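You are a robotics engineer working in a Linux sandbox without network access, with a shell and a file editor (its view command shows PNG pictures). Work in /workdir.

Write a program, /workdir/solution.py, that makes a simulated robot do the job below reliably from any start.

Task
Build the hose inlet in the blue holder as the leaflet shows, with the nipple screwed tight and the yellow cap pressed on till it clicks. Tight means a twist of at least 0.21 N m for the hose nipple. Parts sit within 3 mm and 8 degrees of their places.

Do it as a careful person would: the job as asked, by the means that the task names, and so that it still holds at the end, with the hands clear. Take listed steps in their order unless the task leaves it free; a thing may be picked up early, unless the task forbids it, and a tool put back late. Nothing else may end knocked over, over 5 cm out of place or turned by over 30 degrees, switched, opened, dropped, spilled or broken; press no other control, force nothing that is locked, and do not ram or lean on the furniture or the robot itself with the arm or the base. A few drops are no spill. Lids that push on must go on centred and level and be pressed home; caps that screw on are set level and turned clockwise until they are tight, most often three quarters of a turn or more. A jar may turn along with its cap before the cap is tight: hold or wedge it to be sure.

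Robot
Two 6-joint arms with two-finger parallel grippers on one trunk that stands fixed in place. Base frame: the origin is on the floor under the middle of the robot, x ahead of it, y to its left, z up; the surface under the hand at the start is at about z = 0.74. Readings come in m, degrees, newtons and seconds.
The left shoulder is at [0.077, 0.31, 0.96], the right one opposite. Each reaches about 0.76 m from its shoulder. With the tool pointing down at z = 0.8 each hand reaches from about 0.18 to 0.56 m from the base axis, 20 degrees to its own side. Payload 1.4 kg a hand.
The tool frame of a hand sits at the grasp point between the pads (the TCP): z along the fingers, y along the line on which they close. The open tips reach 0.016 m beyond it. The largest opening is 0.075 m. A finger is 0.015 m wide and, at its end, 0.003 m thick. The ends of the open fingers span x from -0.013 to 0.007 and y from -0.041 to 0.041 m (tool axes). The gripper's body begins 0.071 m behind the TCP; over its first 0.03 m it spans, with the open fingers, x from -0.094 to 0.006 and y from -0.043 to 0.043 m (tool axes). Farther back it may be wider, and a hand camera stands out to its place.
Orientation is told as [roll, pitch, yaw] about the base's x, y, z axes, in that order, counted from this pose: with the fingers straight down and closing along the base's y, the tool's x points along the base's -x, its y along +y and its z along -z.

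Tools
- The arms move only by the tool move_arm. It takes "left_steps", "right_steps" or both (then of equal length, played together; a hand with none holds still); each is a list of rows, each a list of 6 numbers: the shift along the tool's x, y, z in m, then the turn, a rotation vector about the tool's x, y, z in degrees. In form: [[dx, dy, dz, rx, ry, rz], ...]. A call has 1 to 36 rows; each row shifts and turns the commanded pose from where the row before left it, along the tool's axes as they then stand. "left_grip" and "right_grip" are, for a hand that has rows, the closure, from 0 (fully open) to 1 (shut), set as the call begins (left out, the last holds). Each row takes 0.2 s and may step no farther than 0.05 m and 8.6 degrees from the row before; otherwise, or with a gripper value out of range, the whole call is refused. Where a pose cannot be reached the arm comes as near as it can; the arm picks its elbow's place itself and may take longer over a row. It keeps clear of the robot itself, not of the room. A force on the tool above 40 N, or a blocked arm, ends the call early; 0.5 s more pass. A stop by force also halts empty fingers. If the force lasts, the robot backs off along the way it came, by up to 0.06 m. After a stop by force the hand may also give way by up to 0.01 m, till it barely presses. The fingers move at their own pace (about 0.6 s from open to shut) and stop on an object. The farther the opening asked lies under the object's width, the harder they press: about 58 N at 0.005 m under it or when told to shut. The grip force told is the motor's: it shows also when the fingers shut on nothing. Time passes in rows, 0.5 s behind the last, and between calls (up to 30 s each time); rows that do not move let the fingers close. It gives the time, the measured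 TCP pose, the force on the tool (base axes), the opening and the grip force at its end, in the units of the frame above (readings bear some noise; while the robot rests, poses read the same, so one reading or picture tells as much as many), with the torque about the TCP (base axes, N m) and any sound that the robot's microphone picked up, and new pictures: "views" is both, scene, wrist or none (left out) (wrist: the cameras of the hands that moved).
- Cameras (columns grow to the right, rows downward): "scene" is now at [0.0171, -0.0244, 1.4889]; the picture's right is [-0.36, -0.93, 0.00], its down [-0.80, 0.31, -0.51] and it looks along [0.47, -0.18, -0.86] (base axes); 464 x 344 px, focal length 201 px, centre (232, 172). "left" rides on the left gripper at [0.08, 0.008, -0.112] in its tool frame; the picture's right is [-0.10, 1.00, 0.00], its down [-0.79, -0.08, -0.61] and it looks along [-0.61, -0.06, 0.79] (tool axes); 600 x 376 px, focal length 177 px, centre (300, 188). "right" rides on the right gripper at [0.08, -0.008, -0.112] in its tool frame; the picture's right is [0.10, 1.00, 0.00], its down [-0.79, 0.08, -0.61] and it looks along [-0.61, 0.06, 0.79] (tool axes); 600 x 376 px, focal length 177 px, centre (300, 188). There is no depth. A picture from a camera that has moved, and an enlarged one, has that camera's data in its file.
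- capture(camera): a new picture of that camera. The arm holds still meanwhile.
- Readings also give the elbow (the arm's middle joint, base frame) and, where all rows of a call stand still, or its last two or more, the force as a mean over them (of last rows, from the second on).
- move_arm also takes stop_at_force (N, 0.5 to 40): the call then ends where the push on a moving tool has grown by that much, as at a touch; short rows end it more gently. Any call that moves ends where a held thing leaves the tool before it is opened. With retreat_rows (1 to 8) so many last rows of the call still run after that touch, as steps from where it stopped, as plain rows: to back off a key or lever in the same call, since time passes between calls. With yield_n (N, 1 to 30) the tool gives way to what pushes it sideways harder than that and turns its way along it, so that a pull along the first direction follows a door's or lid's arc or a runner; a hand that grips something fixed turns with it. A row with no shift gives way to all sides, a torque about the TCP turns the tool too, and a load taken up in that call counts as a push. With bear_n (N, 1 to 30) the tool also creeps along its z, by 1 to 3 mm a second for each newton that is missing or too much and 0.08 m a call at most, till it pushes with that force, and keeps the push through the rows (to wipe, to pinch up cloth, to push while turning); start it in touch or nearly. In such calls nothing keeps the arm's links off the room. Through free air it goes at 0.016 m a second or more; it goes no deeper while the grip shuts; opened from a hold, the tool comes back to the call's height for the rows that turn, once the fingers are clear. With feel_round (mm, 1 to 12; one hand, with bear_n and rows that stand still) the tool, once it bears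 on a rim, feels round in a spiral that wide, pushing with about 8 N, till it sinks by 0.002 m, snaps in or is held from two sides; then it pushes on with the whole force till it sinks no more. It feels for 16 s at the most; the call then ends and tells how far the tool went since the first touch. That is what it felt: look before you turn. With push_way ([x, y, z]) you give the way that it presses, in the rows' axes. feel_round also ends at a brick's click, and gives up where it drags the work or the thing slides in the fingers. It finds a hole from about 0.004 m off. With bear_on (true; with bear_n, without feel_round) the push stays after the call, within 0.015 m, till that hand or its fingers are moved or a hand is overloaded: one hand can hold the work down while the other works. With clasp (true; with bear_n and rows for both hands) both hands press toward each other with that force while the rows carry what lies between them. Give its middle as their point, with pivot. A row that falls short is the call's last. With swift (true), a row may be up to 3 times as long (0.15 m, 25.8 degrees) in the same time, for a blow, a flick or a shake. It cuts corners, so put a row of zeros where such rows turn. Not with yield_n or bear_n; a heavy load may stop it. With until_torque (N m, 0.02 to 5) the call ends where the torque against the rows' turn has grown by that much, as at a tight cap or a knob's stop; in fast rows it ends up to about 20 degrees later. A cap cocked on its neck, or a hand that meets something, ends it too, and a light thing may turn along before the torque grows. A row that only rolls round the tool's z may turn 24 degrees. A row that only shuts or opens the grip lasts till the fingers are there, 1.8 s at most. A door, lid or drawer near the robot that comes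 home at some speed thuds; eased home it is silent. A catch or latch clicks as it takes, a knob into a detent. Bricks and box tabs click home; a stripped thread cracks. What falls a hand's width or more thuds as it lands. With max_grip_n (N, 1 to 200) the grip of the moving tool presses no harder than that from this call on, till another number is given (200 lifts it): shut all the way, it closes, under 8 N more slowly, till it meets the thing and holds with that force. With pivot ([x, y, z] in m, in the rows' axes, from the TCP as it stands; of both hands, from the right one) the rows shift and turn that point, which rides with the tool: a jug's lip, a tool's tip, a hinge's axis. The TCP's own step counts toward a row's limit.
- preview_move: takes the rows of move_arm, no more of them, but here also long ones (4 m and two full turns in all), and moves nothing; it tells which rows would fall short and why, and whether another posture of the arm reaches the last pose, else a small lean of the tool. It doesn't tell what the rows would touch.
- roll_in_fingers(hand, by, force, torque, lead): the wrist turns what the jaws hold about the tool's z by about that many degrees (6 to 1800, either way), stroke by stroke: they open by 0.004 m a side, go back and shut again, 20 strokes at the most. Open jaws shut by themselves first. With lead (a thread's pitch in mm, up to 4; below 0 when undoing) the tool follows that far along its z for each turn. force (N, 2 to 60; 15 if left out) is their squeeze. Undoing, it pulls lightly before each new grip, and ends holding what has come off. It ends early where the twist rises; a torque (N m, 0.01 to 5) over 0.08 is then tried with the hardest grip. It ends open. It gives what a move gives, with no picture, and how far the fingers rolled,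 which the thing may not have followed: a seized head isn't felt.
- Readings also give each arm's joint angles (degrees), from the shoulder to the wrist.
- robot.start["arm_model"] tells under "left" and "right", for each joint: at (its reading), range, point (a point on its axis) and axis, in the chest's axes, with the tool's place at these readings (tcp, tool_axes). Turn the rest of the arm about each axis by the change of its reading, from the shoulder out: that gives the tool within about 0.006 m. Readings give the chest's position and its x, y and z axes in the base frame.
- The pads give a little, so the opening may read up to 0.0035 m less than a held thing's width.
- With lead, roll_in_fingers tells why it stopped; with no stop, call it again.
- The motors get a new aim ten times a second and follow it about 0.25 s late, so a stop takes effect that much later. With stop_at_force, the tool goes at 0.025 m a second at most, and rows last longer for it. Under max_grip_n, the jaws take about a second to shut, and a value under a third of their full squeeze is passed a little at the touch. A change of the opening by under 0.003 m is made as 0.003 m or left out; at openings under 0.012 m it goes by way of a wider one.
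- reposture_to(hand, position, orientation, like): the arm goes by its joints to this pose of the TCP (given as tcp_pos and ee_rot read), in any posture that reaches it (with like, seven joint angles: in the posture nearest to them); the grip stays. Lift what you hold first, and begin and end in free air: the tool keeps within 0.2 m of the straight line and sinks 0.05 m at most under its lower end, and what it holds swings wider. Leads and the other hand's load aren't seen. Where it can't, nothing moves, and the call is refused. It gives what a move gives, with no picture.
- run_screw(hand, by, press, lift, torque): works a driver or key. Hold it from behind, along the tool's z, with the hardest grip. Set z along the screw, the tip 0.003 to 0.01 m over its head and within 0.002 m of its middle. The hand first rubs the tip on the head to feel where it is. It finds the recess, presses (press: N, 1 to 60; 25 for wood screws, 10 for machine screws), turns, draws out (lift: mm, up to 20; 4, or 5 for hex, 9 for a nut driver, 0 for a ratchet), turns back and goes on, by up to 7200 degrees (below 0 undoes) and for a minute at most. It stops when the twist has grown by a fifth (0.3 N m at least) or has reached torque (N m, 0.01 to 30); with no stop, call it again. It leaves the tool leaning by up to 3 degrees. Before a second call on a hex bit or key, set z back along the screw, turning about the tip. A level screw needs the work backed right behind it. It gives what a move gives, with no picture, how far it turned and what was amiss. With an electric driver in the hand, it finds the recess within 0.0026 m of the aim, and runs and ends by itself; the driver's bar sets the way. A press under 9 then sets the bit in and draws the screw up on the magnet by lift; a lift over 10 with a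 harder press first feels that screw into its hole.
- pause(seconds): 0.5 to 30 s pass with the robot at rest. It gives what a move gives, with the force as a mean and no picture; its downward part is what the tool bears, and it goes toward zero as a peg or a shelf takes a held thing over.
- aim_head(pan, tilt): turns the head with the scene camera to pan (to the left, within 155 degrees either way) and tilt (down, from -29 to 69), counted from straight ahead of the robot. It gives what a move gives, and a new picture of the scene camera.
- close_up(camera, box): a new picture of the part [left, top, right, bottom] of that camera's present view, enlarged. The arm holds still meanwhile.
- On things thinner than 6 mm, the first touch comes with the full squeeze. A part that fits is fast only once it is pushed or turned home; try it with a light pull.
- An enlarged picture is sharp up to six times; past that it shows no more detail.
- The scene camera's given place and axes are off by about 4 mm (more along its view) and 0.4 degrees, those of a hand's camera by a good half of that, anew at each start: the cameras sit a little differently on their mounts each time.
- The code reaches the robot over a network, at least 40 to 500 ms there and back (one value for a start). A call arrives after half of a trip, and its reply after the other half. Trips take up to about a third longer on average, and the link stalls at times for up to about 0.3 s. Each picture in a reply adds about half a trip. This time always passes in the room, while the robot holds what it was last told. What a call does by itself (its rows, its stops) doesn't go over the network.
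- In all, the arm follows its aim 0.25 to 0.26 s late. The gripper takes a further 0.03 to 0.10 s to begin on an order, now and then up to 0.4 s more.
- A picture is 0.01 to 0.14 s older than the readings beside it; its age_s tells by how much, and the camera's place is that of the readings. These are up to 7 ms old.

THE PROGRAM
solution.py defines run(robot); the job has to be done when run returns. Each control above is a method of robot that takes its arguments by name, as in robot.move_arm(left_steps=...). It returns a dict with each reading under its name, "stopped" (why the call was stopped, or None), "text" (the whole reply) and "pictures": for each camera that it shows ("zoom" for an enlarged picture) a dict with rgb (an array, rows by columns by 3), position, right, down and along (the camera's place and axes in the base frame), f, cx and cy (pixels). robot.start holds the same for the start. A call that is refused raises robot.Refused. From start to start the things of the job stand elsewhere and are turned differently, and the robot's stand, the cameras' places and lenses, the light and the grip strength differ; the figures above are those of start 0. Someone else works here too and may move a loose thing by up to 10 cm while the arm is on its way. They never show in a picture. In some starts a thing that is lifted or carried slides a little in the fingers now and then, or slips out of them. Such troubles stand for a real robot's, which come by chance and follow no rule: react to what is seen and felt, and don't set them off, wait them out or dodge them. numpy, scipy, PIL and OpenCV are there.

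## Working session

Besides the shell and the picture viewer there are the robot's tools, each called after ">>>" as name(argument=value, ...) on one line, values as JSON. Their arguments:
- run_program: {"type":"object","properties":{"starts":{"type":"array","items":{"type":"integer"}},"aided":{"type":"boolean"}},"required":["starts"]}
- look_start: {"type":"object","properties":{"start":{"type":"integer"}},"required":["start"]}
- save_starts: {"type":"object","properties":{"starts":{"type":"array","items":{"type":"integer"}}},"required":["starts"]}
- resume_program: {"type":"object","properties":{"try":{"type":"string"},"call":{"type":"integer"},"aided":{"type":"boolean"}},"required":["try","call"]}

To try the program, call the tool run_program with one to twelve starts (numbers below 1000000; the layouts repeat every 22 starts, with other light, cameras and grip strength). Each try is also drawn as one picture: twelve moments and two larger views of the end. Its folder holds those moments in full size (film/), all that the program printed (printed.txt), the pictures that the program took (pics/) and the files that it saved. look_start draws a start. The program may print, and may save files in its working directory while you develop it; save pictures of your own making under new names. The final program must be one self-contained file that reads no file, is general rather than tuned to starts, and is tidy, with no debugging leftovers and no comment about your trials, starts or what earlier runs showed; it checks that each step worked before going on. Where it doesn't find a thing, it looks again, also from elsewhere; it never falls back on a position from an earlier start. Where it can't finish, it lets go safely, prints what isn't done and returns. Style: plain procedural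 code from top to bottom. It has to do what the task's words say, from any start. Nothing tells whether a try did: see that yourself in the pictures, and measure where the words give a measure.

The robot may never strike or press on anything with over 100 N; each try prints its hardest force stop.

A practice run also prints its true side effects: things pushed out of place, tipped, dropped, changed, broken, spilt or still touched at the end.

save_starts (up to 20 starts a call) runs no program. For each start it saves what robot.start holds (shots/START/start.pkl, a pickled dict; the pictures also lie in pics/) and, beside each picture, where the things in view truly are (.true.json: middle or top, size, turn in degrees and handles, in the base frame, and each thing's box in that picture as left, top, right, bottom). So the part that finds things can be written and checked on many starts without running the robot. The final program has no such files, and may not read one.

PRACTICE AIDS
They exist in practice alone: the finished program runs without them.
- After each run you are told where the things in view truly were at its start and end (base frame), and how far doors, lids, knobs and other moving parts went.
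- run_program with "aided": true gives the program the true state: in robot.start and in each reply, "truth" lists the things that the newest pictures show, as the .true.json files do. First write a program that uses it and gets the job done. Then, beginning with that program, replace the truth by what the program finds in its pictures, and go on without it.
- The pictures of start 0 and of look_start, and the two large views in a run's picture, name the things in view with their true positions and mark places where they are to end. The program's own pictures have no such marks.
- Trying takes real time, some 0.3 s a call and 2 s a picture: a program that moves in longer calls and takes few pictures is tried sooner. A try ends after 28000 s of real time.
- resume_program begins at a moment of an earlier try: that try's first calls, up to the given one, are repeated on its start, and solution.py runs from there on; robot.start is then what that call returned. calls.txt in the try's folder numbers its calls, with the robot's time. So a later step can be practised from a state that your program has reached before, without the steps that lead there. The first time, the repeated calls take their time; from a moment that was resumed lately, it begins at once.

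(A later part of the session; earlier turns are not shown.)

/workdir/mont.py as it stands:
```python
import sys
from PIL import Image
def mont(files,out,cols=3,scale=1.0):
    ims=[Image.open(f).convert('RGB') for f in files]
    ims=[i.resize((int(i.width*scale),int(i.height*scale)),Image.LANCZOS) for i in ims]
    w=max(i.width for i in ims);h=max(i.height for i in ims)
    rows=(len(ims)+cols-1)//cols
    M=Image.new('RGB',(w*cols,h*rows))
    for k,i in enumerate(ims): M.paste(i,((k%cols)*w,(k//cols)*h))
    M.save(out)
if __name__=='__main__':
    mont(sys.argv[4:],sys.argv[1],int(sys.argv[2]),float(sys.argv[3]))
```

View /workdir/dev/sockets_057.png

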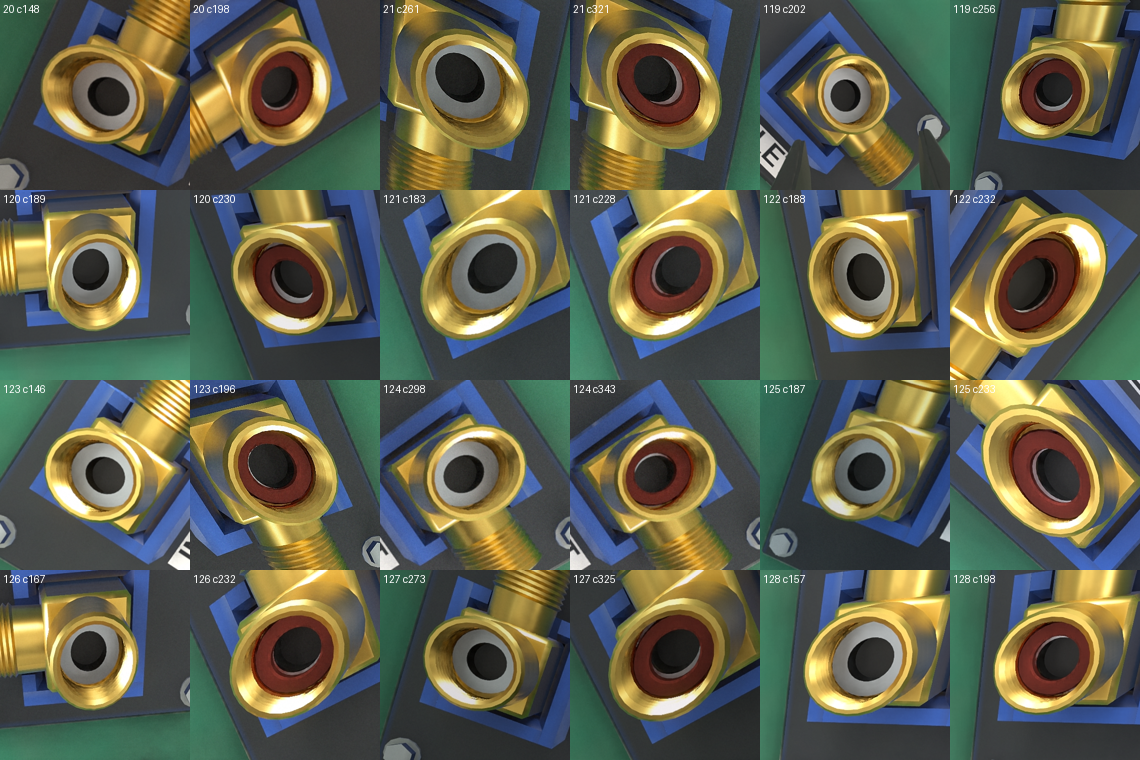

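```bash
cd /workdir; ls runs/057_start20/pics | grep png | head -8; ls runs/057_start21/pics | grep png | head -8; python mont.py dev/leaf.png 4 0.55 $(ls runs/057_start20/pics/*zoom.png | head -4) $(ls runs/057_start21/pics/*zoom.png | head -4)
```

```text
000_left.png
000_right.png
000_scene.png
004_scene.png
005_zoom.png
006_zoom.png
007_zoom.png
008_zoom.png
000_left.png
000_right.png
000_scene.png
004_scene.png
005_zoom.png
006_zoom.png
007_zoom.png
008_zoom.png
```

View /workdir/dev/leaf.png

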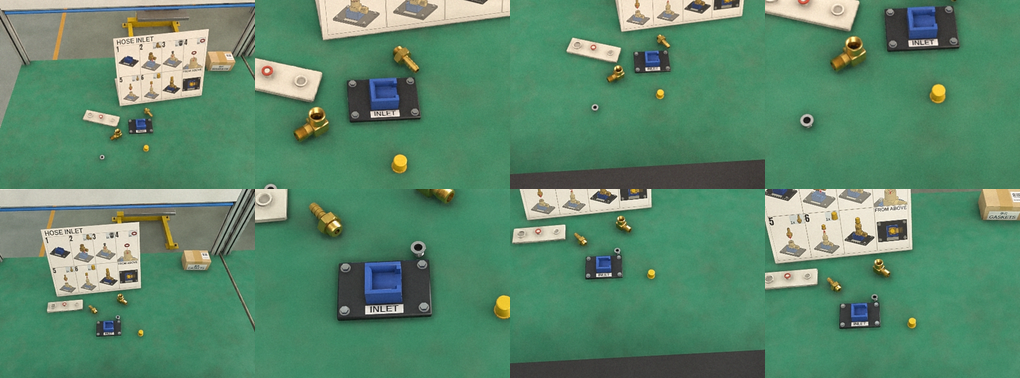

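>>> run_program(starts=[4021,17350,28811,53002,90417,130564,222223,348905,471118,605339,777776,912844])

```text
start 4021: the program ran to its end; ended at 961 s after 660 calls; force stops 0; side effects: none; picture: runs/058_start4021/film.png
truly, at the start (base frame, m): inlet elbow middle [0.366, -0.215, 0.761], turned 25.0 degrees; hose nipple middle [0.441, -0.138, 0.753], turned -16.0 degrees; dust cap middle [0.549, -0.331, 0.75], turned 155.0 degrees; inlet parts board middle [0.551, 0.022, 0.751], turned -81.0 degrees
truly, at the end (base frame, m): inlet elbow middle [0.499, -0.162, 0.781], turned -92.0 degrees; hose nipple middle [0.5, -0.15, 0.819], turned -66.0 degrees; dust cap middle [0.5, -0.15, 0.838], turned 165.0 degrees
Done: elbow into the holder
Trying again: the strainer slipped from the fingers
Done: strainer into the elbow
Done: gasket onto the strainer
The nipple is tightened to about 0.39 N m.
Done: nipple screwed tight
Done: cap pressed on

start 17350: the program ran to its end; ended at 824 s after 542 calls; force stops 0; side effects: none; picture: runs/058_start17350/film.png
truly, at the start (base frame, m): inlet elbow middle [0.47, -0.274, 0.761], turned -81.0 degrees; mesh strainer middle [0.302, 0.078, 0.747], turned 68.0 degrees; fibre gasket middle [0.37, 0.231, 0.761], turned -102.0 degrees; hose nipple middle [0.34, 0.329, 0.752], turned -130.0 degrees; dust cap middle [0.334, -0.088, 0.75], turned 31.0 degrees; inlet parts board middle [0.37, 0.231, 0.751], turned -102.0 degrees
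truly, at the end (base frame, m): inlet elbow middle [0.449, 0.037, 0.781], turned -92.0 degrees; mesh strainer middle [0.449, 0.05, 0.783], turned -62.0 degrees; fibre gasket middle [0.45, 0.051, 0.792], turned 101.0 degrees; hose nipple middle [0.45, 0.05, 0.819], turned 174.0 degrees; dust cap middle [0.45, 0.05, 0.838], turned 60.0 degrees; inlet parts board middle [0.37, 0.231, 0.751], turned -103.0 degrees
Done: elbow into the holder
Done: strainer into the elbow
Done: gasket onto the strainer
The nipple is tightened to about 0.43 N m.
Done: nipple screwed tight
Done: cap pressed on

start 28811: the program ran to its end; ended at 749 s after 502 calls; force stops 0; side effects: none; picture: runs/058_start28811/film.png
truly, at the start (base frame, m): inlet elbow middle [0.368, -0.126, 0.761], turned -156.0 degrees; mesh strainer middle [0.362, -0.068, 0.747], turned -89.0 degrees; hose nipple middle [0.379, 0.046, 0.753], turned -153.0 degrees; dust cap middle [0.395, -0.212, 0.75], turned 171.0 degrees; inlet parts board middle [0.494, 0.149, 0.751], turned -58.0 degrees; leaflet middle [0.71, -0.134, 0.873], turned -100.0 degrees
truly, at the end (base frame, m): inlet elbow middle [0.449, -0.063, 0.781], turned -92.0 degrees; mesh strainer middle [0.451, -0.05, 0.783], turned 117.0 degrees; hose nipple middle [0.45, -0.05, 0.819], turned -98.0 degrees; dust cap middle [0.45, -0.05, 0.838], turned -114.0 degrees
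Done: elbow into the holder
Done: strainer into the elbow
Done: gasket onto the strainer
The nipple is tightened to about 0.45 N m.
Done: nipple screwed tight
Done: cap pressed on

start 53002: the program ran to its end; ended at 731 s after 576 calls; force stops 0; side effects: none; picture: runs/058_start53002/film.png
truly, at the start (base frame, m): inlet elbow middle [0.516, -0.06, 0.761], turned -27.0 degrees; fibre gasket middle [0.531, 0.283, 0.761], turned -62.0 degrees; hose nipple middle [0.587, 0.089, 0.753], turned 131.0 degrees; inlet parts board middle [0.531, 0.283, 0.751], turned -62.0 degrees; leaflet middle [0.741, 0.005, 0.873], turned -93.0 degrees
truly, at the end (base frame, m): inlet elbow middle [0.449, 0.038, 0.781], turned -93.0 degrees; fibre gasket middle [0.45, 0.05, 0.792], turned -89.0 degrees; hose nipple middle [0.45, 0.05, 0.819], turned 67.0 degrees; dust cap middle [0.45, 0.05, 0.838], turned 150.0 degrees
Done: elbow into the holder
Done: strainer into the elbow
Done: gasket onto the strainer
The nipple is tightened to about 0.45 N m.
Done: nipple screwed tight
Done: cap pressed on

start 90417: the program ran to its end; ended at 932 s after 569 calls; force stops 0; side effects: none; picture: runs/058_start90417/film.png
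truly, at the start (base frame, m): inlet elbow middle [0.545, -0.437, 0.761], turned 146.0 degrees; mesh strainer middle [0.402, 0.012, 0.747], turned 90.0 degrees; hose nipple middle [0.386, 0.109, 0.753], turned -106.0 degrees; dust cap middle [0.545, -0.134, 0.75], turned -175.0 degrees
truly, at the end (base frame, m): inlet elbow middle [0.45, -0.113, 0.781], turned -92.0 degrees; mesh strainer middle [0.45, -0.1, 0.783], turned 74.0 degrees; hose nipple middle [0.45, -0.1, 0.819], turned 84.0 degrees; dust cap middle [0.45, -0.1, 0.838], turned -158.0 degrees
Trying again: the elbow slipped from the fingers
Done: elbow into the holder
Done: strainer into the elbow
Done: gasket onto the strainer
The nipple is tightened to about 0.46 N m.
Done: nipple screwed tight
Done: cap pressed on

start 130564: the program ran to its end; ended at 646 s after 473 calls; force stops 0; side effects: none; picture: runs/058_start130564/film.png
truly, at the start (base frame, m): inlet elbow middle [0.443, -0.268, 0.761], turned -36.0 degrees; mesh strainer middle [0.603, 0.02, 0.747], turned -67.0 degrees; fibre gasket middle [0.437, 0.074, 0.761], turned -72.0 degrees; hose nipple middle [0.525, -0.102, 0.753], turned -39.0 degrees; dust cap middle [0.415, -0.375, 0.75], turned -7.0 degrees; inlet parts board middle [0.437, 0.074, 0.751], turned -72.0 degrees
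truly, at the end (base frame, m): inlet elbow middle [0.449, -0.163, 0.781], turned -92.0 degrees; mesh strainer middle [0.45, -0.15, 0.783], turned -73.0 degrees; fibre gasket middle [0.45, -0.15, 0.792], turned -95.0 degrees; hose nipple middle [0.45, -0.15, 0.819], turned -67.0 degrees; dust cap middle [0.45, -0.15, 0.838], turned -78.0 degrees
Done: elbow into the holder
Done: strainer into the elbow
Done: gasket onto the strainer
The nipple is tightened to about 0.43 N m.
Done: nipple screwed tight
Done: cap pressed on

start 222223: the program ran to its end; ended at 878 s after 538 calls; force stops 0; side effects: none; picture: runs/058_start222223/film.png
truly, at the start (base frame, m): inlet elbow middle [0.436, -0.133, 0.761], turned 6.0 degrees; mesh strainer middle [0.519, 0.075, 0.747], turned -54.0 degrees; hose nipple middle [0.592, 0.094, 0.753], turned 118.0 degrees; dust cap middle [0.329, 0.039, 0.75], turned -76.0 degrees; inlet parts board middle [0.453, 0.225, 0.751], turned -93.0 degrees
truly, at the end (base frame, m): inlet elbow middle [0.45, -0.013, 0.781], turned -92.0 degrees; mesh strainer middle [0.45, -0.001, 0.783], turned -68.0 degrees; hose nipple middle [0.45, 0.0, 0.819], turned -51.0 degrees; dust cap middle [0.45, 0.0, 0.838], turned -61.0 degrees
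Done: elbow into the holder
Done: strainer into the elbow
Done: gasket onto the strainer
The nipple is tightened to about 0.39 N m.
Done: nipple screwed tight
Done: cap pressed on

start 348905: the program ran to its end; ended at 674 s after 486 calls; force stops 0; side effects: none; picture: runs/058_start348905/film.png
truly, at the start (base frame, m): inlet elbow middle [0.418, -0.337, 0.761], turned -27.0 degrees; mesh strainer middle [0.334, 0.023, 0.747], turned -176.0 degrees; fibre gasket middle [0.527, 0.132, 0.761], turned -88.0 degrees; hose nipple middle [0.613, 0.143, 0.753], turned -175.0 degrees; dust cap middle [0.497, -0.269, 0.75], turned 65.0 degrees; leaflet middle [0.695, -0.147, 0.873], turned -94.0 degrees; inlet parts board middle [0.527, 0.132, 0.751], turned -88.0 degrees
truly, at the end (base frame, m): inlet elbow middle [0.5, -0.063, 0.781], turned -92.0 degrees; mesh strainer middle [0.501, -0.05, 0.783], turned 109.0 degrees; hose nipple middle [0.5, -0.05, 0.819], turned 31.0 degrees; dust cap middle [0.5, -0.05, 0.838], turned 81.0 degrees
Done: elbow into the holder
Done: strainer into the elbow
Done: gasket onto the strainer
Trying again: the nipple slipped from the fingers
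The nipple is tightened to about 0.41 N m.
Done: nipple screwed tight
Done: cap pressed on

start 471118: the program ran to its end; ended at 766 s after 511 calls; force stops 0; side effects: none; picture: runs/058_start471118/film.png
truly, at the start (base frame, m): inlet elbow middle [0.514, -0.085, 0.761], turned -87.0 degrees; mesh strainer middle [0.328, 0.061, 0.747], turned -40.0 degrees; fibre gasket middle [0.375, -0.057, 0.761], turned -117.0 degrees; hose nipple middle [0.582, -0.024, 0.753], turned -10.0 degrees; dust cap middle [0.492, -0.385, 0.75], turned -72.0 degrees; inlet parts board middle [0.375, -0.057, 0.751], turned -117.0 degrees
truly, at the end (base frame, m): inlet elbow middle [0.449, -0.163, 0.781], turned -93.0 degrees; mesh strainer middle [0.451, -0.15, 0.783], turned 75.0 degrees; fibre gasket middle [0.45, -0.15, 0.792], turned -143.0 degrees; hose nipple middle [0.45, -0.15, 0.819], turned 39.0 degrees; dust cap middle [0.45, -0.15, 0.838], turned -57.0 degrees
Done: elbow into the holder
Done: strainer into the elbow
Done: gasket onto the strainer
The nipple is tightened to about 0.39 N m.
Done: nipple screwed tight
Done: cap pressed on

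start 605339: the program ran to its end; ended at 900 s after 610 calls; force stops 0; side effects: none; picture: runs/058_start605339/film.png
truly, at the start (base frame, m): inlet elbow middle [0.552, -0.409, 0.761], turned 50.0 degrees; mesh strainer middle [0.538, 0.152, 0.747], turned -3.0 degrees; fibre gasket middle [0.389, 0.064, 0.761], turned -91.0 degrees; hose nipple middle [0.442, 0.108, 0.753], turned -128.0 degrees; dust cap middle [0.481, -0.151, 0.75], turned 121.0 degrees; inlet parts board middle [0.389, 0.064, 0.751], turned -91.0 degrees
truly, at the end (base frame, m): inlet elbow middle [0.499, -0.063, 0.781], turned -92.0 degrees; fibre gasket middle [0.499, -0.05, 0.792], turned -82.0 degrees; hose nipple middle [0.5, -0.05, 0.819], turned 128.0 degrees; dust cap middle [0.5, -0.05, 0.838], turned 135.0 degrees
Done: elbow into the holder
Done: strainer into the elbow
Done: gasket onto the strainer
The nipple is tightened to about 0.47 N m.
Done: nipple screwed tight
Done: cap pressed on

start 777776: the program ran to its end; ended at 715 s after 513 calls; force stops 0; side effects: none; picture: runs/058_start777776/film.png
truly, at the start (base frame, m): inlet elbow middle [0.514, -0.085, 0.761], turned -87.0 degrees; mesh strainer middle [0.328, 0.061, 0.747], turned -40.0 degrees; fibre gasket middle [0.375, -0.057, 0.761], turned -117.0 degrees; hose nipple middle [0.582, -0.024, 0.753], turned -10.0 degrees; dust cap middle [0.492, -0.385, 0.75], turned -72.0 degrees; inlet parts board middle [0.375, -0.057, 0.751], turned -117.0 degrees
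truly, at the end (base frame, m): inlet elbow middle [0.449, -0.163, 0.781], turned -93.0 degrees; mesh strainer middle [0.45, -0.15, 0.783], turned 77.0 degrees; fibre gasket middle [0.45, -0.15, 0.792], turned -21.0 degrees; hose nipple middle [0.45, -0.15, 0.819], turned 53.0 degrees; dust cap middle [0.45, -0.15, 0.838], turned -60.0 degrees
Done: elbow into the holder
Done: strainer into the elbow
Done: gasket onto the strainer
The nipple is tightened to about 0.41 N m.
Done: nipple screwed tight
Done: cap pressed on

start 912844: the program ran to its end; ended at 731 s after 565 calls; force stops 0; side effects: none; picture: runs/058_start912844/film.png
truly, at the start (base frame, m): inlet elbow middle [0.449, 0.015, 0.761], turned 122.0 degrees; mesh strainer middle [0.352, 0.074, 0.747], turned 63.0 degrees; hose nipple middle [0.567, -0.145, 0.753], turned -58.0 degrees; dust cap middle [0.385, -0.113, 0.75], turned 17.0 degrees; inlet parts board middle [0.553, 0.08, 0.751], turned -108.0 degrees
truly, at the end (base frame, m): inlet elbow middle [0.499, -0.113, 0.781], turned -93.0 degrees; mesh strainer middle [0.5, -0.1, 0.783], turned 42.0 degrees; hose nipple middle [0.5, -0.1, 0.819], turned 113.0 degrees; dust cap middle [0.5, -0.1, 0.838], turned 62.0 degrees
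Done: elbow into the holder
Done: strainer into the elbow
Done: gasket onto the strainer
The nipple is tightened to about 0.41 N m.
Done: nipple screwed tight
Done: cap pressed on
```

```bash
cd /workdir; sed -n 1,420p solution.py
```

```text
"""Builds the hose inlet: elbow, strainer, gasket, nipple and cap, in the leaflet's order.

The bolted-down holder serves as a calibration target for both arms and all cameras. Parts are
located by fitting their outlines to enlarged pictures. Poses are 4 x 4 matrices in metres;
angles are in degrees, and the dimensions of the parts in millimetres.
"""
import cv2
import numpy as np
from numpy.linalg import inv, norm
from scipy.spatial import ConvexHull
from scipy.spatial.transform import Rotation

TABLE = 0.74
X, Y, Z = np.eye(3)
S = {}


class Trouble(Exception):
    """A step did not work."""


class Slip(Trouble):
    """A part has left the fingers."""


class Impasse(Exception):
    """Trying again would not help."""


def best_of(results):
    """The result whose first member, its score, is the highest."""
    return max(results, key=lambda result: result[0])


# ---------------------------------------------------------------- poses

def shift(x=0.0, y=0.0, z=0.0):
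    pose = np.eye(4)
    pose[:3, 3] = x, y, z
    return pose


def turn(axis, degrees):
    """Rotation about a unit axis; an array of angles gives an array of poses."""
    angle = np.radians(degrees)[..., None, None]
    cross = np.cross(np.eye(3), axis)
    pose = np.zeros(angle.shape[:-2] + (4, 4))
    pose[..., :3, :3] = np.eye(3) + np.sin(angle) * cross + (1 - np.cos(angle)) * cross @ cross
    pose[..., 3, 3] = 1
    return pose


def carry(pose, points):
    return np.asarray(points, float) @ np.swapaxes(pose[..., :3, :3], -1, -2) + (
        pose[:3, 3] if pose.ndim == 2 else pose[..., None, :3, 3])


def nudged(pose, change):
    """The pose shifted by change[:3] and turned about its own origin by change[3:] (radians)."""
    moved = shift(*(pose[:3, 3] + change[:3]))
    moved[:3, :3] = cv2.Rodrigues(np.asarray(change[3:], float))[0] @ pose[:3, :3]
    return moved


def offset(pose, origin):
    """The change that nudges origin to pose."""
    rotation = Rotation.from_matrix(pose[:3, :3] @ origin[:3, :3].T)
    return np.r_[pose[:3, 3] - origin[:3, 3], rotation.as_rotvec()]


def spread(millimetres, degrees):
    return np.r_[np.ones(3) * millimetres / 1000, np.radians(np.ones(3) * degrees)]


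def heading(vector):
    return np.degrees(np.arctan2(vector[..., 1], vector[..., 0]))


def angle_between(a, b):
    return np.degrees(np.arccos(np.clip(a @ b / norm(a) / norm(b), -1, 1)))


def wrapped(degrees, period=360):
    return (degrees + period / 2) % period - period / 2


DOWN = turn(Y, 180)


def hand_pose(position, yaw, tilt=0.0):
    """Fingers down, then tilted so that they point away from the hand's camera."""
    return shift(*position) @ turn(Z, yaw) @ turn(Y, -tilt) @ DOWN


# ---------------------------------------------------------------- arm geometry

SIDE = {'left': 1.0, 'right': -1.0}
LOWEST = np.array([-110.0, -25.0, 32.0, -80.0, 8.0, -118.0])
HIGHEST = np.array([110.0, 105.0, 160.0, 88.0, 172.0, 118.0])
UPPER_ARM, FOREARM, FOREARM_BEND, WRIST = 0.264, 0.2523, 13.75, 0.0738
WRIST_TO_TCP = np.array([0.044, 0.0, 0.1664])
# The joints' stiffness in N m per degree, and what the links bend on top of the joints' give.
STIFFNESS, BENDING = np.radians([80, 80, 80, 40, 10, 10]), 0.12


def shoulder(hand):
    return np.array([0.06, 0.3 * SIDE[hand], 0.96])


def tool_pose(hand, q):
    s = SIDE[hand]
    q = np.moveaxis(q, -1, 0)
    return (shift(*shoulder(hand)) @ turn(Z, -s * q[0]) @ shift(0.02) @ turn(Y, q[1])
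            @ shift(z=UPPER_ARM) @ turn(Y, q[2] - FOREARM_BEND) @ shift(z=FOREARM)
            @ turn(Y, q[3] + FOREARM_BEND) @ shift(z=WRIST) @ turn(X, s * (90 - q[4]))
            @ turn(Z, -s * q[5]) @ shift(*WRIST_TO_TCP))


def joints_for(hand, pose):
    """Joint angles for one pose or many; out of reach, the arm stays short of full stretch, where it sways."""
    s = SIDE[hand]
    wrist = pose[..., :3, 3] - pose[..., :3, :3] @ WRIST_TO_TCP - shoulder(hand)
    azimuth = heading(wrist)
    local = turn(Z, -azimuth) @ pose
    pitch = np.arctan2(local[..., 0, 2], local[..., 2, 2]) % (2 * np.pi)
    lean = -np.degrees(np.arcsin(np.clip(local[..., 1, 2], -1, 1)))
    roll = heading((turn(X, -lean) @ turn(Y, -np.degrees(pitch)) @ local)[..., :3, 0])
    out = np.hypot(wrist[..., 0], wrist[..., 1]) - 0.02 - WRIST * np.sin(pitch)
    up = wrist[..., 2] - WRIST * np.cos(pitch)
    cosine = (out ** 2 + up ** 2 - UPPER_ARM ** 2 - FOREARM ** 2) / (2 * UPPER_ARM * FOREARM)
    bend = np.maximum(np.arccos(np.clip(cosine, -1, 1)), np.radians(LOWEST[2] - FOREARM_BEND))
    lift = np.arctan2(out, up) - np.arctan2(FOREARM * np.sin(bend), UPPER_ARM + FOREARM * np.cos(bend))
    lift, bend, pitch = np.degrees(lift), np.degrees(bend) + FOREARM_BEND, np.degrees(pitch)
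    return np.stack([-s * azimuth, lift, bend, pitch - lift - bend, 90 - s * lean, -s * roll], -1)


def leeway(hand, pose):
    """Degrees left to the nearest joint limit, with 2.5 mm of spare reach as one; below zero: out of reach."""
    q = read_joints(hand, pose)
    reach, most = ((UPPER_ARM + FOREARM) * np.cos(np.radians(bend - FOREARM_BEND) / 2)
                   for bend in (q[..., 2], LOWEST[2]))
    return np.minimum(np.minimum(q - LOWEST, HIGHEST - q).min(-1), (most - reach) / 0.0025)


# ---------------------------------------------------------------- shapes
# A solid is convex and given by its corners. A shape is a list of patches:
# (colour, solids whose common outline shows that colour, solids that may hide it).
# A part's frame lies in the middle of its foot, with z up as the part sits in the inlet.

def turned(*profile, sides=36):
    angles = np.radians(np.arange(sides) * 360 / sides + 30)
    return np.vstack([np.c_[r * np.cos(angles), r * np.sin(angles), np.full(sides, z)]
                      for r, z in profile]) / 1000


def block(x, y, z, bevel=0.0):
    low, high = np.array([x, y, z], float).T
    signs = np.array([[i, j, k] for i in (-1, 1) for j in (-1, 1) for k in (-1, 1)])
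    halves = [(high - low) / 2 - bevel * (1 - axis) for axis in np.eye(3)[:3 if bevel else 1]]
    return np.vstack([(low + high) / 2 + signs * half for half in halves]) / 1000


def finger_solids(gap):
    """Both fingers in the tool's frame."""
    solids = []
    for side in (-1, 1):
        rings = [np.array([[x, side * (y + 500 * gap), z] for x, y in (
            (front, inner), (front, outer), (back, inner), (back, inner + 1.5))]) / 1000
            for z, back, front, inner, outer in FINGER]
        solids += [np.vstack(pair) for pair in zip(rings, rings[1:])]
    return solids


# Sections of a finger: z, x of its back and its front, y of its inner and its outer face.
FINGER = np.array([(14.7, -4.1, 5.9, 0.0, 2.78), (10.7, -10.0, 5.9, 0.05, 3.57),
                   (-11.55, -28.6, 5.75, 0.66, 7.61), (-26.3, -42.0, 6.1, 1.76, 13.32),
                   (-51.3, -61.2, 6.0, 2.06, 23.95), (-71.0, -90.0, 6.0, 2.5, 27.0)])
GRIPPER_BODY = block((-94, 8), (-55, 55), (-110, -64))

NEST = block((-20.63, 20.63), (-20.63, 20.63), (8, 32.08))
BOLT_PLACES = [np.array([x, y, 0]) / 1000 for x in (-46, 46) for y in (-29, 29)]
BOLTS = [turned((4.6, 8.9), (4.6, 12.3), sides=6) + place for place in BOLT_PLACES]
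ALONG_OUTLET = shift(z=0.013) @ turn(Y, 90)

SOLIDS = {
    'holder': [block((-54.91, 54.91), (-37.84, 37.84), (0, 8))] + BOLTS
    + [carry(turn(Z, side), block((14, 20.63), (-20.63, 20.63), (8, 32.08))) for side in (0, 90, 180, 270)],
    'leaflet': [np.array([[x, y, z] for x in (-210, 210) for y, z in ((0, 0), (150, 265), (193, 0))]) / 1000],
    'board': [block((-82.5, 82.5), (-28, 28), (0, 10), 1), turned((6.5, 10), (6.5, 20))]
    + [turned((13.5, 10), (13.5, 14.5)) + [x, 0, 0] for x in (-0.055, 0.055)],
    'elbow': [block((-13, 13), (-13, 13), (0, 24), 1.5), turned((12.48, 23), (12.48, 41.05), (11.53, 42)),
              carry(ALONG_OUTLET, turned((9.17, 12), (9.17, 22))),
              carry(ALONG_OUTLET, turned((9.1, 21.6), (10.07, 22.6), (10.07, 37.4)))],
    'strainer': [turned((4.4, 0), (6.15, 2.1), (6.15, 12.7)), turned((9, 12.7), (9, 13.7))],
    'gasket': [turned((9, 0), (9, 2.4))],
    'nipple': [turned((7.65, 0), (9.57, 1.9), (9.57, 11)),
               np.vstack([turned((15, 11.7), (15, 20.8), sides=6), turned((12.95, 10.5), (12.95, 22), sides=24)]),
               turned((6.33, 21), (6.33, 46.5), (5.2, 52))],
    'cap': [turned((10.9, 0), (10.9, 2.1)), turned((9.58, 2.1), (9.36, 20), (8.35, 21))]}

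SHAPES = {
    'holder': [('grey', [block((-54.91, 54.91), (-37.84, 37.84), (4.76, 8), 1.53)], [NEST] + BOLTS),
               ('blue', [NEST], []),
               ('light', [block((-22.15, 22.15), (-34.63, -23.37), (8.35, 8.36))], [NEST])]
    + [('light', [turned((6.02, 8.89), sides=24) + place], [NEST, bolt]) for place, bolt in zip(BOLT_PLACES, BOLTS)],
    'leaflet': [('white', [SOLIDS['leaflet'][0][[0, 1, 3, 4]]], [])],
    'board': [('white', SOLIDS['board'][:1], [])],
    'elbow': [('yellow', SOLIDS['elbow'], [])],
    'strainer': [('grey', SOLIDS['strainer'], []), ('dark', [turned((5.27, 13.7))], []),
                 ('any', [turned((9, 13.7))], [])],
    'gasket': [('red', SOLIDS['gasket'], [])],
    'nipple': [('yellow', SOLIDS['nipple'], [])],
    'cap': [('yellow', SOLIDS['cap'], [])]}

# The ways in which a thing can rest on a level surface; the first is upright.
LEANS = {'board': [np.eye(4)],
         'elbow': [np.eye(4), turn(X, 90), turn(X, -90), turn(Y, -90), turn(Y, 180)],
         'strainer': [np.eye(4), turn(Y, 180), turn(Y, 76.5)],
         'gasket': [np.eye(4)],
         'nipple': [np.eye(4), turn(Y, 90), turn(Y, 104)],
         'cap': [np.eye(4), turn(Y, 180), turn(Y, 94.5)]}


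def tumbled(name):
    """The leans of a part that has come to rest against something."""
    if name == 'elbow':
        return [turn(Y, tilt) @ turn(Z, roll) for tilt in range(18, 180, 18)
                for roll in np.linspace(0, 360, int(18 * np.sin(np.radians(tilt))) + 1, endpoint=False)]
    return [turn(Y, tilt) for tilt in range(15, 91 if name == 'gasket' else 180, 15)]


def middle(name):
    corners = np.vstack(SOLIDS[name])
    return (corners.min(0) + corners.max(0)) / 2


def solids_at(name, pose):
    return [carry(pose, solid) for solid in SOLIDS[name]]


def resting(name, lean, place, yaws):
    """Poses of a thing that rests in that way with its middle above the place."""
    x, y, _ = carry(lean, middle(name))
    return shift(*place) @ turn(Z, yaws) @ shift(-x, -y, -np.vstack(solids_at(name, lean))[:, 2].min()) @ lean


def yaws_of(name, lean, step=15):
    """The turns about the vertical that can be told apart."""
    if name in ('elbow', 'board') or abs(lean[2, 2]) < 0.999:
        return np.arange(0, 180 if name == 'board' else 360, step)
    return np.arange(0, 60 if name == 'nipple' else 1, step)


# ---------------------------------------------------------------- fitting outlines to pictures

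# How far, in pixels, edges are looked for in the successive rounds of a fit.
WIDE, MEDIUM, NARROW = (24, 16, 10, 6, 4, 3), (12, 8, 5, 3, 3), (5, 4, 3, 3)


def pixels(view, points):
    """Pixel places of points given in the camera's frame."""
    return np.array([view['cx'], view['cy']]) + view['f'] * points[..., :2] / np.maximum(points[..., 2:], 1e-3)


def project(view, points):
    return pixels(view, carry(inv(view['eye']), points))


def on_plane(view, uv, height):
    flat = (np.asarray(uv, float) - [view['cx'], view['cy']]) / view['f']
    rays = np.concatenate([flat, np.ones_like(flat[..., :1])], -1) @ view['eye'][:3, :3].T
    origin = view['eye'][:3, 3]
    return origin + rays * (height - origin[2]) / np.minimum(rays[..., 2:], -1e-3)


def tone(colour, rgb):
    """How much the pixels look like that colour rather than like its surroundings."""
    r, g, b = np.moveaxis(np.log(rgb + np.float32(10)), -1, 0)
    if colour == 'yellow':
        return np.clip(r - b, -0.3, 0.7)
    if colour == 'blue':
        return 1.5 * np.clip(b - (r + g) / 2, 0.15, 0.8)
    if colour == 'red':
        return np.clip(np.minimum(r - g, r - 2 * g + b), 0.0, 0.7)
    if colour == 'grey':
        return -1.5 * np.clip(g - r, 0.0, 0.5)
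    if colour == 'white':
        return np.minimum(r, b)
    if colour == 'black':
        return -np.clip(g - r, 0.1, 0.5) - 0.5 * g
    if colour == 'dark':
        return -0.7 * np.maximum(r, np.maximum(g, b))
    return 0.23 * (r + g + b)


def hull(uv):
    corners = cv2.convexHull(uv.astype(np.float32), returnPoints=False).ravel()
    sides = np.roll(uv[corners], -1, 0) - uv[corners]
    lengths = np.maximum(norm(sides, axis=1), 1e-9)
    return corners, lengths, np.c_[sides[:, 1], -sides[:, 0]] / lengths[:, None]


def bounds(uv):
    """The half planes that enclose the points, as rows (normal, distance)."""
    corners, lengths, normals = hull(uv)
    return np.c_[normals, -(uv[corners] * normals).sum(1)][lengths > 0.05]


def beyond(planes, uv):
    return (uv @ planes[:, :2].T + planes[:, 2]).max(1) if len(planes) else np.full(len(uv), np.inf)


def is_flat(solids):
    return np.ptp(solids[0][:, 2]) < 1e-4


def faces_away(view, solids, pose):
    """A flat patch shows only from well above."""
    eye = carry(inv(pose), view['eye'][:3, 3]) - solids[0].mean(0)
    return is_flat(solids) and eye[2] < 0.3 * norm(eye)


def outline(view, shape, pose, covers):
    """For each patch, points along its visible outline: (colour, points, pixels, normals)."""
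    size = np.array(view['rgb'].shape[1::-1])
    to_eye = inv(view['eye']) @ pose
    covers = [(solid[:, 2].max(), norm(solid.mean(0) - view['eye'][:3, 3]), bounds(project(view, solid)))
              for solid in covers]
    for colour, solids, fronts in shape:
        if faces_away(view, solids, pose):
            continue
        flats = [pixels(view, carry(to_eye, solid)) for solid in solids]
        own = [bounds(uv) for uv in flats]
        # A flat patch lies within its thing, so that what is below or behind it does not blur its outline.
        lowest, farthest = carry(pose, solids[0])[:, 2].min(), norm(carry(to_eye, solids[0]), axis=1).max()
        hiding = [planes for top, distance, planes in covers
                  if not is_flat(solids) or top > lowest + 0.002 and distance < farthest + 0.008]
        hiding += [bounds(pixels(view, carry(to_eye, solid))) for solid in fronts]
        for solid, uv, planes in zip(solids, flats, own):
            corners, lengths, normals = hull(uv)
            ends = np.cumsum(lengths)
            along = np.arange(1.0, min(ends[-1], 4000), np.clip(ends[-1] / 80, 2, 4))
            side = np.searchsorted(ends, along)
            back = ((ends[side] - along) / lengths[side])[:, None]
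            points = solid[corners[side]] * back + solid[np.roll(corners, -1)[side]] * (1 - back)
            places, normals = pixels(view, carry(to_eye, points)), normals[side]
            keep = ((places > 3) & (places < size - 3)).all(1)
            for other in own:
                if other is not planes:
                    keep &= beyond(other, places + 1.5 * normals) > 1
            for other in hiding:
                keep &= beyond(other, places) > 3
            if keep.any():
                yield colour, points[keep], places[keep], normals[keep]


def find_edges(image, colour, places, normals, reach):
    """Along each normal: where the colour ends, to a fraction of a pixel, and how clearly."""
    steps = np.arange(-reach - 4, reach + 5, dtype=float)
    profile = 0
    for aside in (-1.3, 0, 1.3):
        line = places + aside * normals[:, ::-1] * [-1, 1] - 0.5
        line = (line[:, None] + steps[:, None] * normals[:, None]).astype(np.float32)
        profile = profile + cv2.remap(image, line, None, cv2.INTER_LINEAR, borderMode=cv2.BORDER_REPLICATE) / 3
    level = np.log(profile + 10) if colour == 'any' else tone(colour, profile)
    drop = (level[:, 2:-6] + level[:, 3:-5] - level[:, 5:-3] - level[:, 6:-2]) / 2
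    if colour == 'any':
        drop = np.minimum(abs(drop).max(2), 0.3)
    best = np.argmax(drop * (1 - 0.4 * (steps[4:-4] / reach) ** 2), 1)
    rows = np.arange(len(places))
    window = profile[rows[:, None], best[:, None] + np.arange(1, 8)]
    contrast = window[:, -2:].mean(1) - window[:, :2].mean(1)
    slope = np.maximum(np.einsum('ijk,ik->ij', np.diff(window, axis=1), contrast), 0) ** 2 + 1e-9
    distance = steps[4:-4][best] + slope @ np.arange(-2.5, 3) / slope.sum(1)
    return distance, np.clip((drop[rows, best] - 0.08) / 0.15, 0, 1)


def doubt_about(pose, millimetres, degrees, frame=None):
    """The covariance of a pose that may be shifted along and turned about the axes of a frame."""
    frame = shift(*pose[:3, 3]) if frame is None else frame
    axes = frame[:3, :3]
    root = np.block([[axes, np.cross(axes.T, pose[:3, 3] - frame[:3, 3]).T], [np.zeros((3, 3)), axes]])
    root = root * spread(np.array(millimetres), np.array(degrees))
    return root @ root.T


def fit(view, shape, guess, doubt, covers=(), reaches=MEDIUM):
    """Fits the shape's pose to the picture's edges. doubt is the guess's covariance.

    Returns the pose, the share of the outline that lies on edges, and the information matrix.
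    """
    image = view['rgb'].astype(np.float32)
    to_eye = inv(view['eye'])
    prior = inv(doubt)
    pose = guess
    for reach in reaches:
        found = [(points, places, normals, *find_edges(image, colour, places, normals, reach))
                 for colour, points, places, normals in outline(view, shape, pose, covers)]
        if sum(len(patch[0]) for patch in found) < 12:
            return guess, 0.0, prior
        points, places, normals, distance, clear = map(np.concatenate, zip(*found))
        edge = (places * normals).sum(1) + distance
        for scale in (reach / 2, reach / 3, reach / 5):
            placed = carry(pose, points)
            seen = carry(to_eye, placed)
            miss = edge - (pixels(view, seen) * normals).sum(1)
            slope = np.c_[normals, -(normals * seen[:, :2]).sum(1) / seen[:, 2]]
            slope = slope * view['f'] / seen[:, 2:] @ to_eye[:3, :3]
            slope = np.c_[slope, np.cross(placed - pose[:3, 3], slope)]
            weight = clear / (1 + (miss / scale) ** 2) ** 2 / (2 * scale) ** 2
            information = slope.T @ (slope * weight[:, None])
            pull = slope.T @ (weight * miss) - prior @ offset(pose, guess)
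            pose = nudged(pose, np.linalg.solve(information + prior, pull))
    return pose, float(np.mean(clear * (abs(miss) < 1.5))), information


def paint(size, flats):
    picture = np.zeros(size, np.uint8)
    for uv in flats:
        corners = cv2.convexHull(np.clip(uv - 0.5, -3000, 3000).astype(np.float32))
```

```bash
cd /workdir; cmp solution.py dev/final_v1.py && cmp solution.py runs/058_start4021/solution.py && echo same; python dev/sockets.py 058
```

```text
same
runs/058_start4021 [353, 392]
runs/058_start17350 [239]
runs/058_start28811 [152, 208, 268, 272, 279, 284]
runs/058_start53002 [177, 253, 337, 343, 351]
runs/058_start90417 [184, 242, 266, 348, 353, 360]
runs/058_start130564 [144, 184, 239, 243, 251, 255]
runs/058_start222223 [176, 223]
runs/058_start348905 [158, 210]
runs/058_start471118 [162, 211, 281, 285, 293, 297]
runs/058_start605339 [220, 277]
runs/058_start777776 [161, 226, 284, 289, 294]
runs/058_start912844 [207, 266, 313, 319, 325, 329]
```

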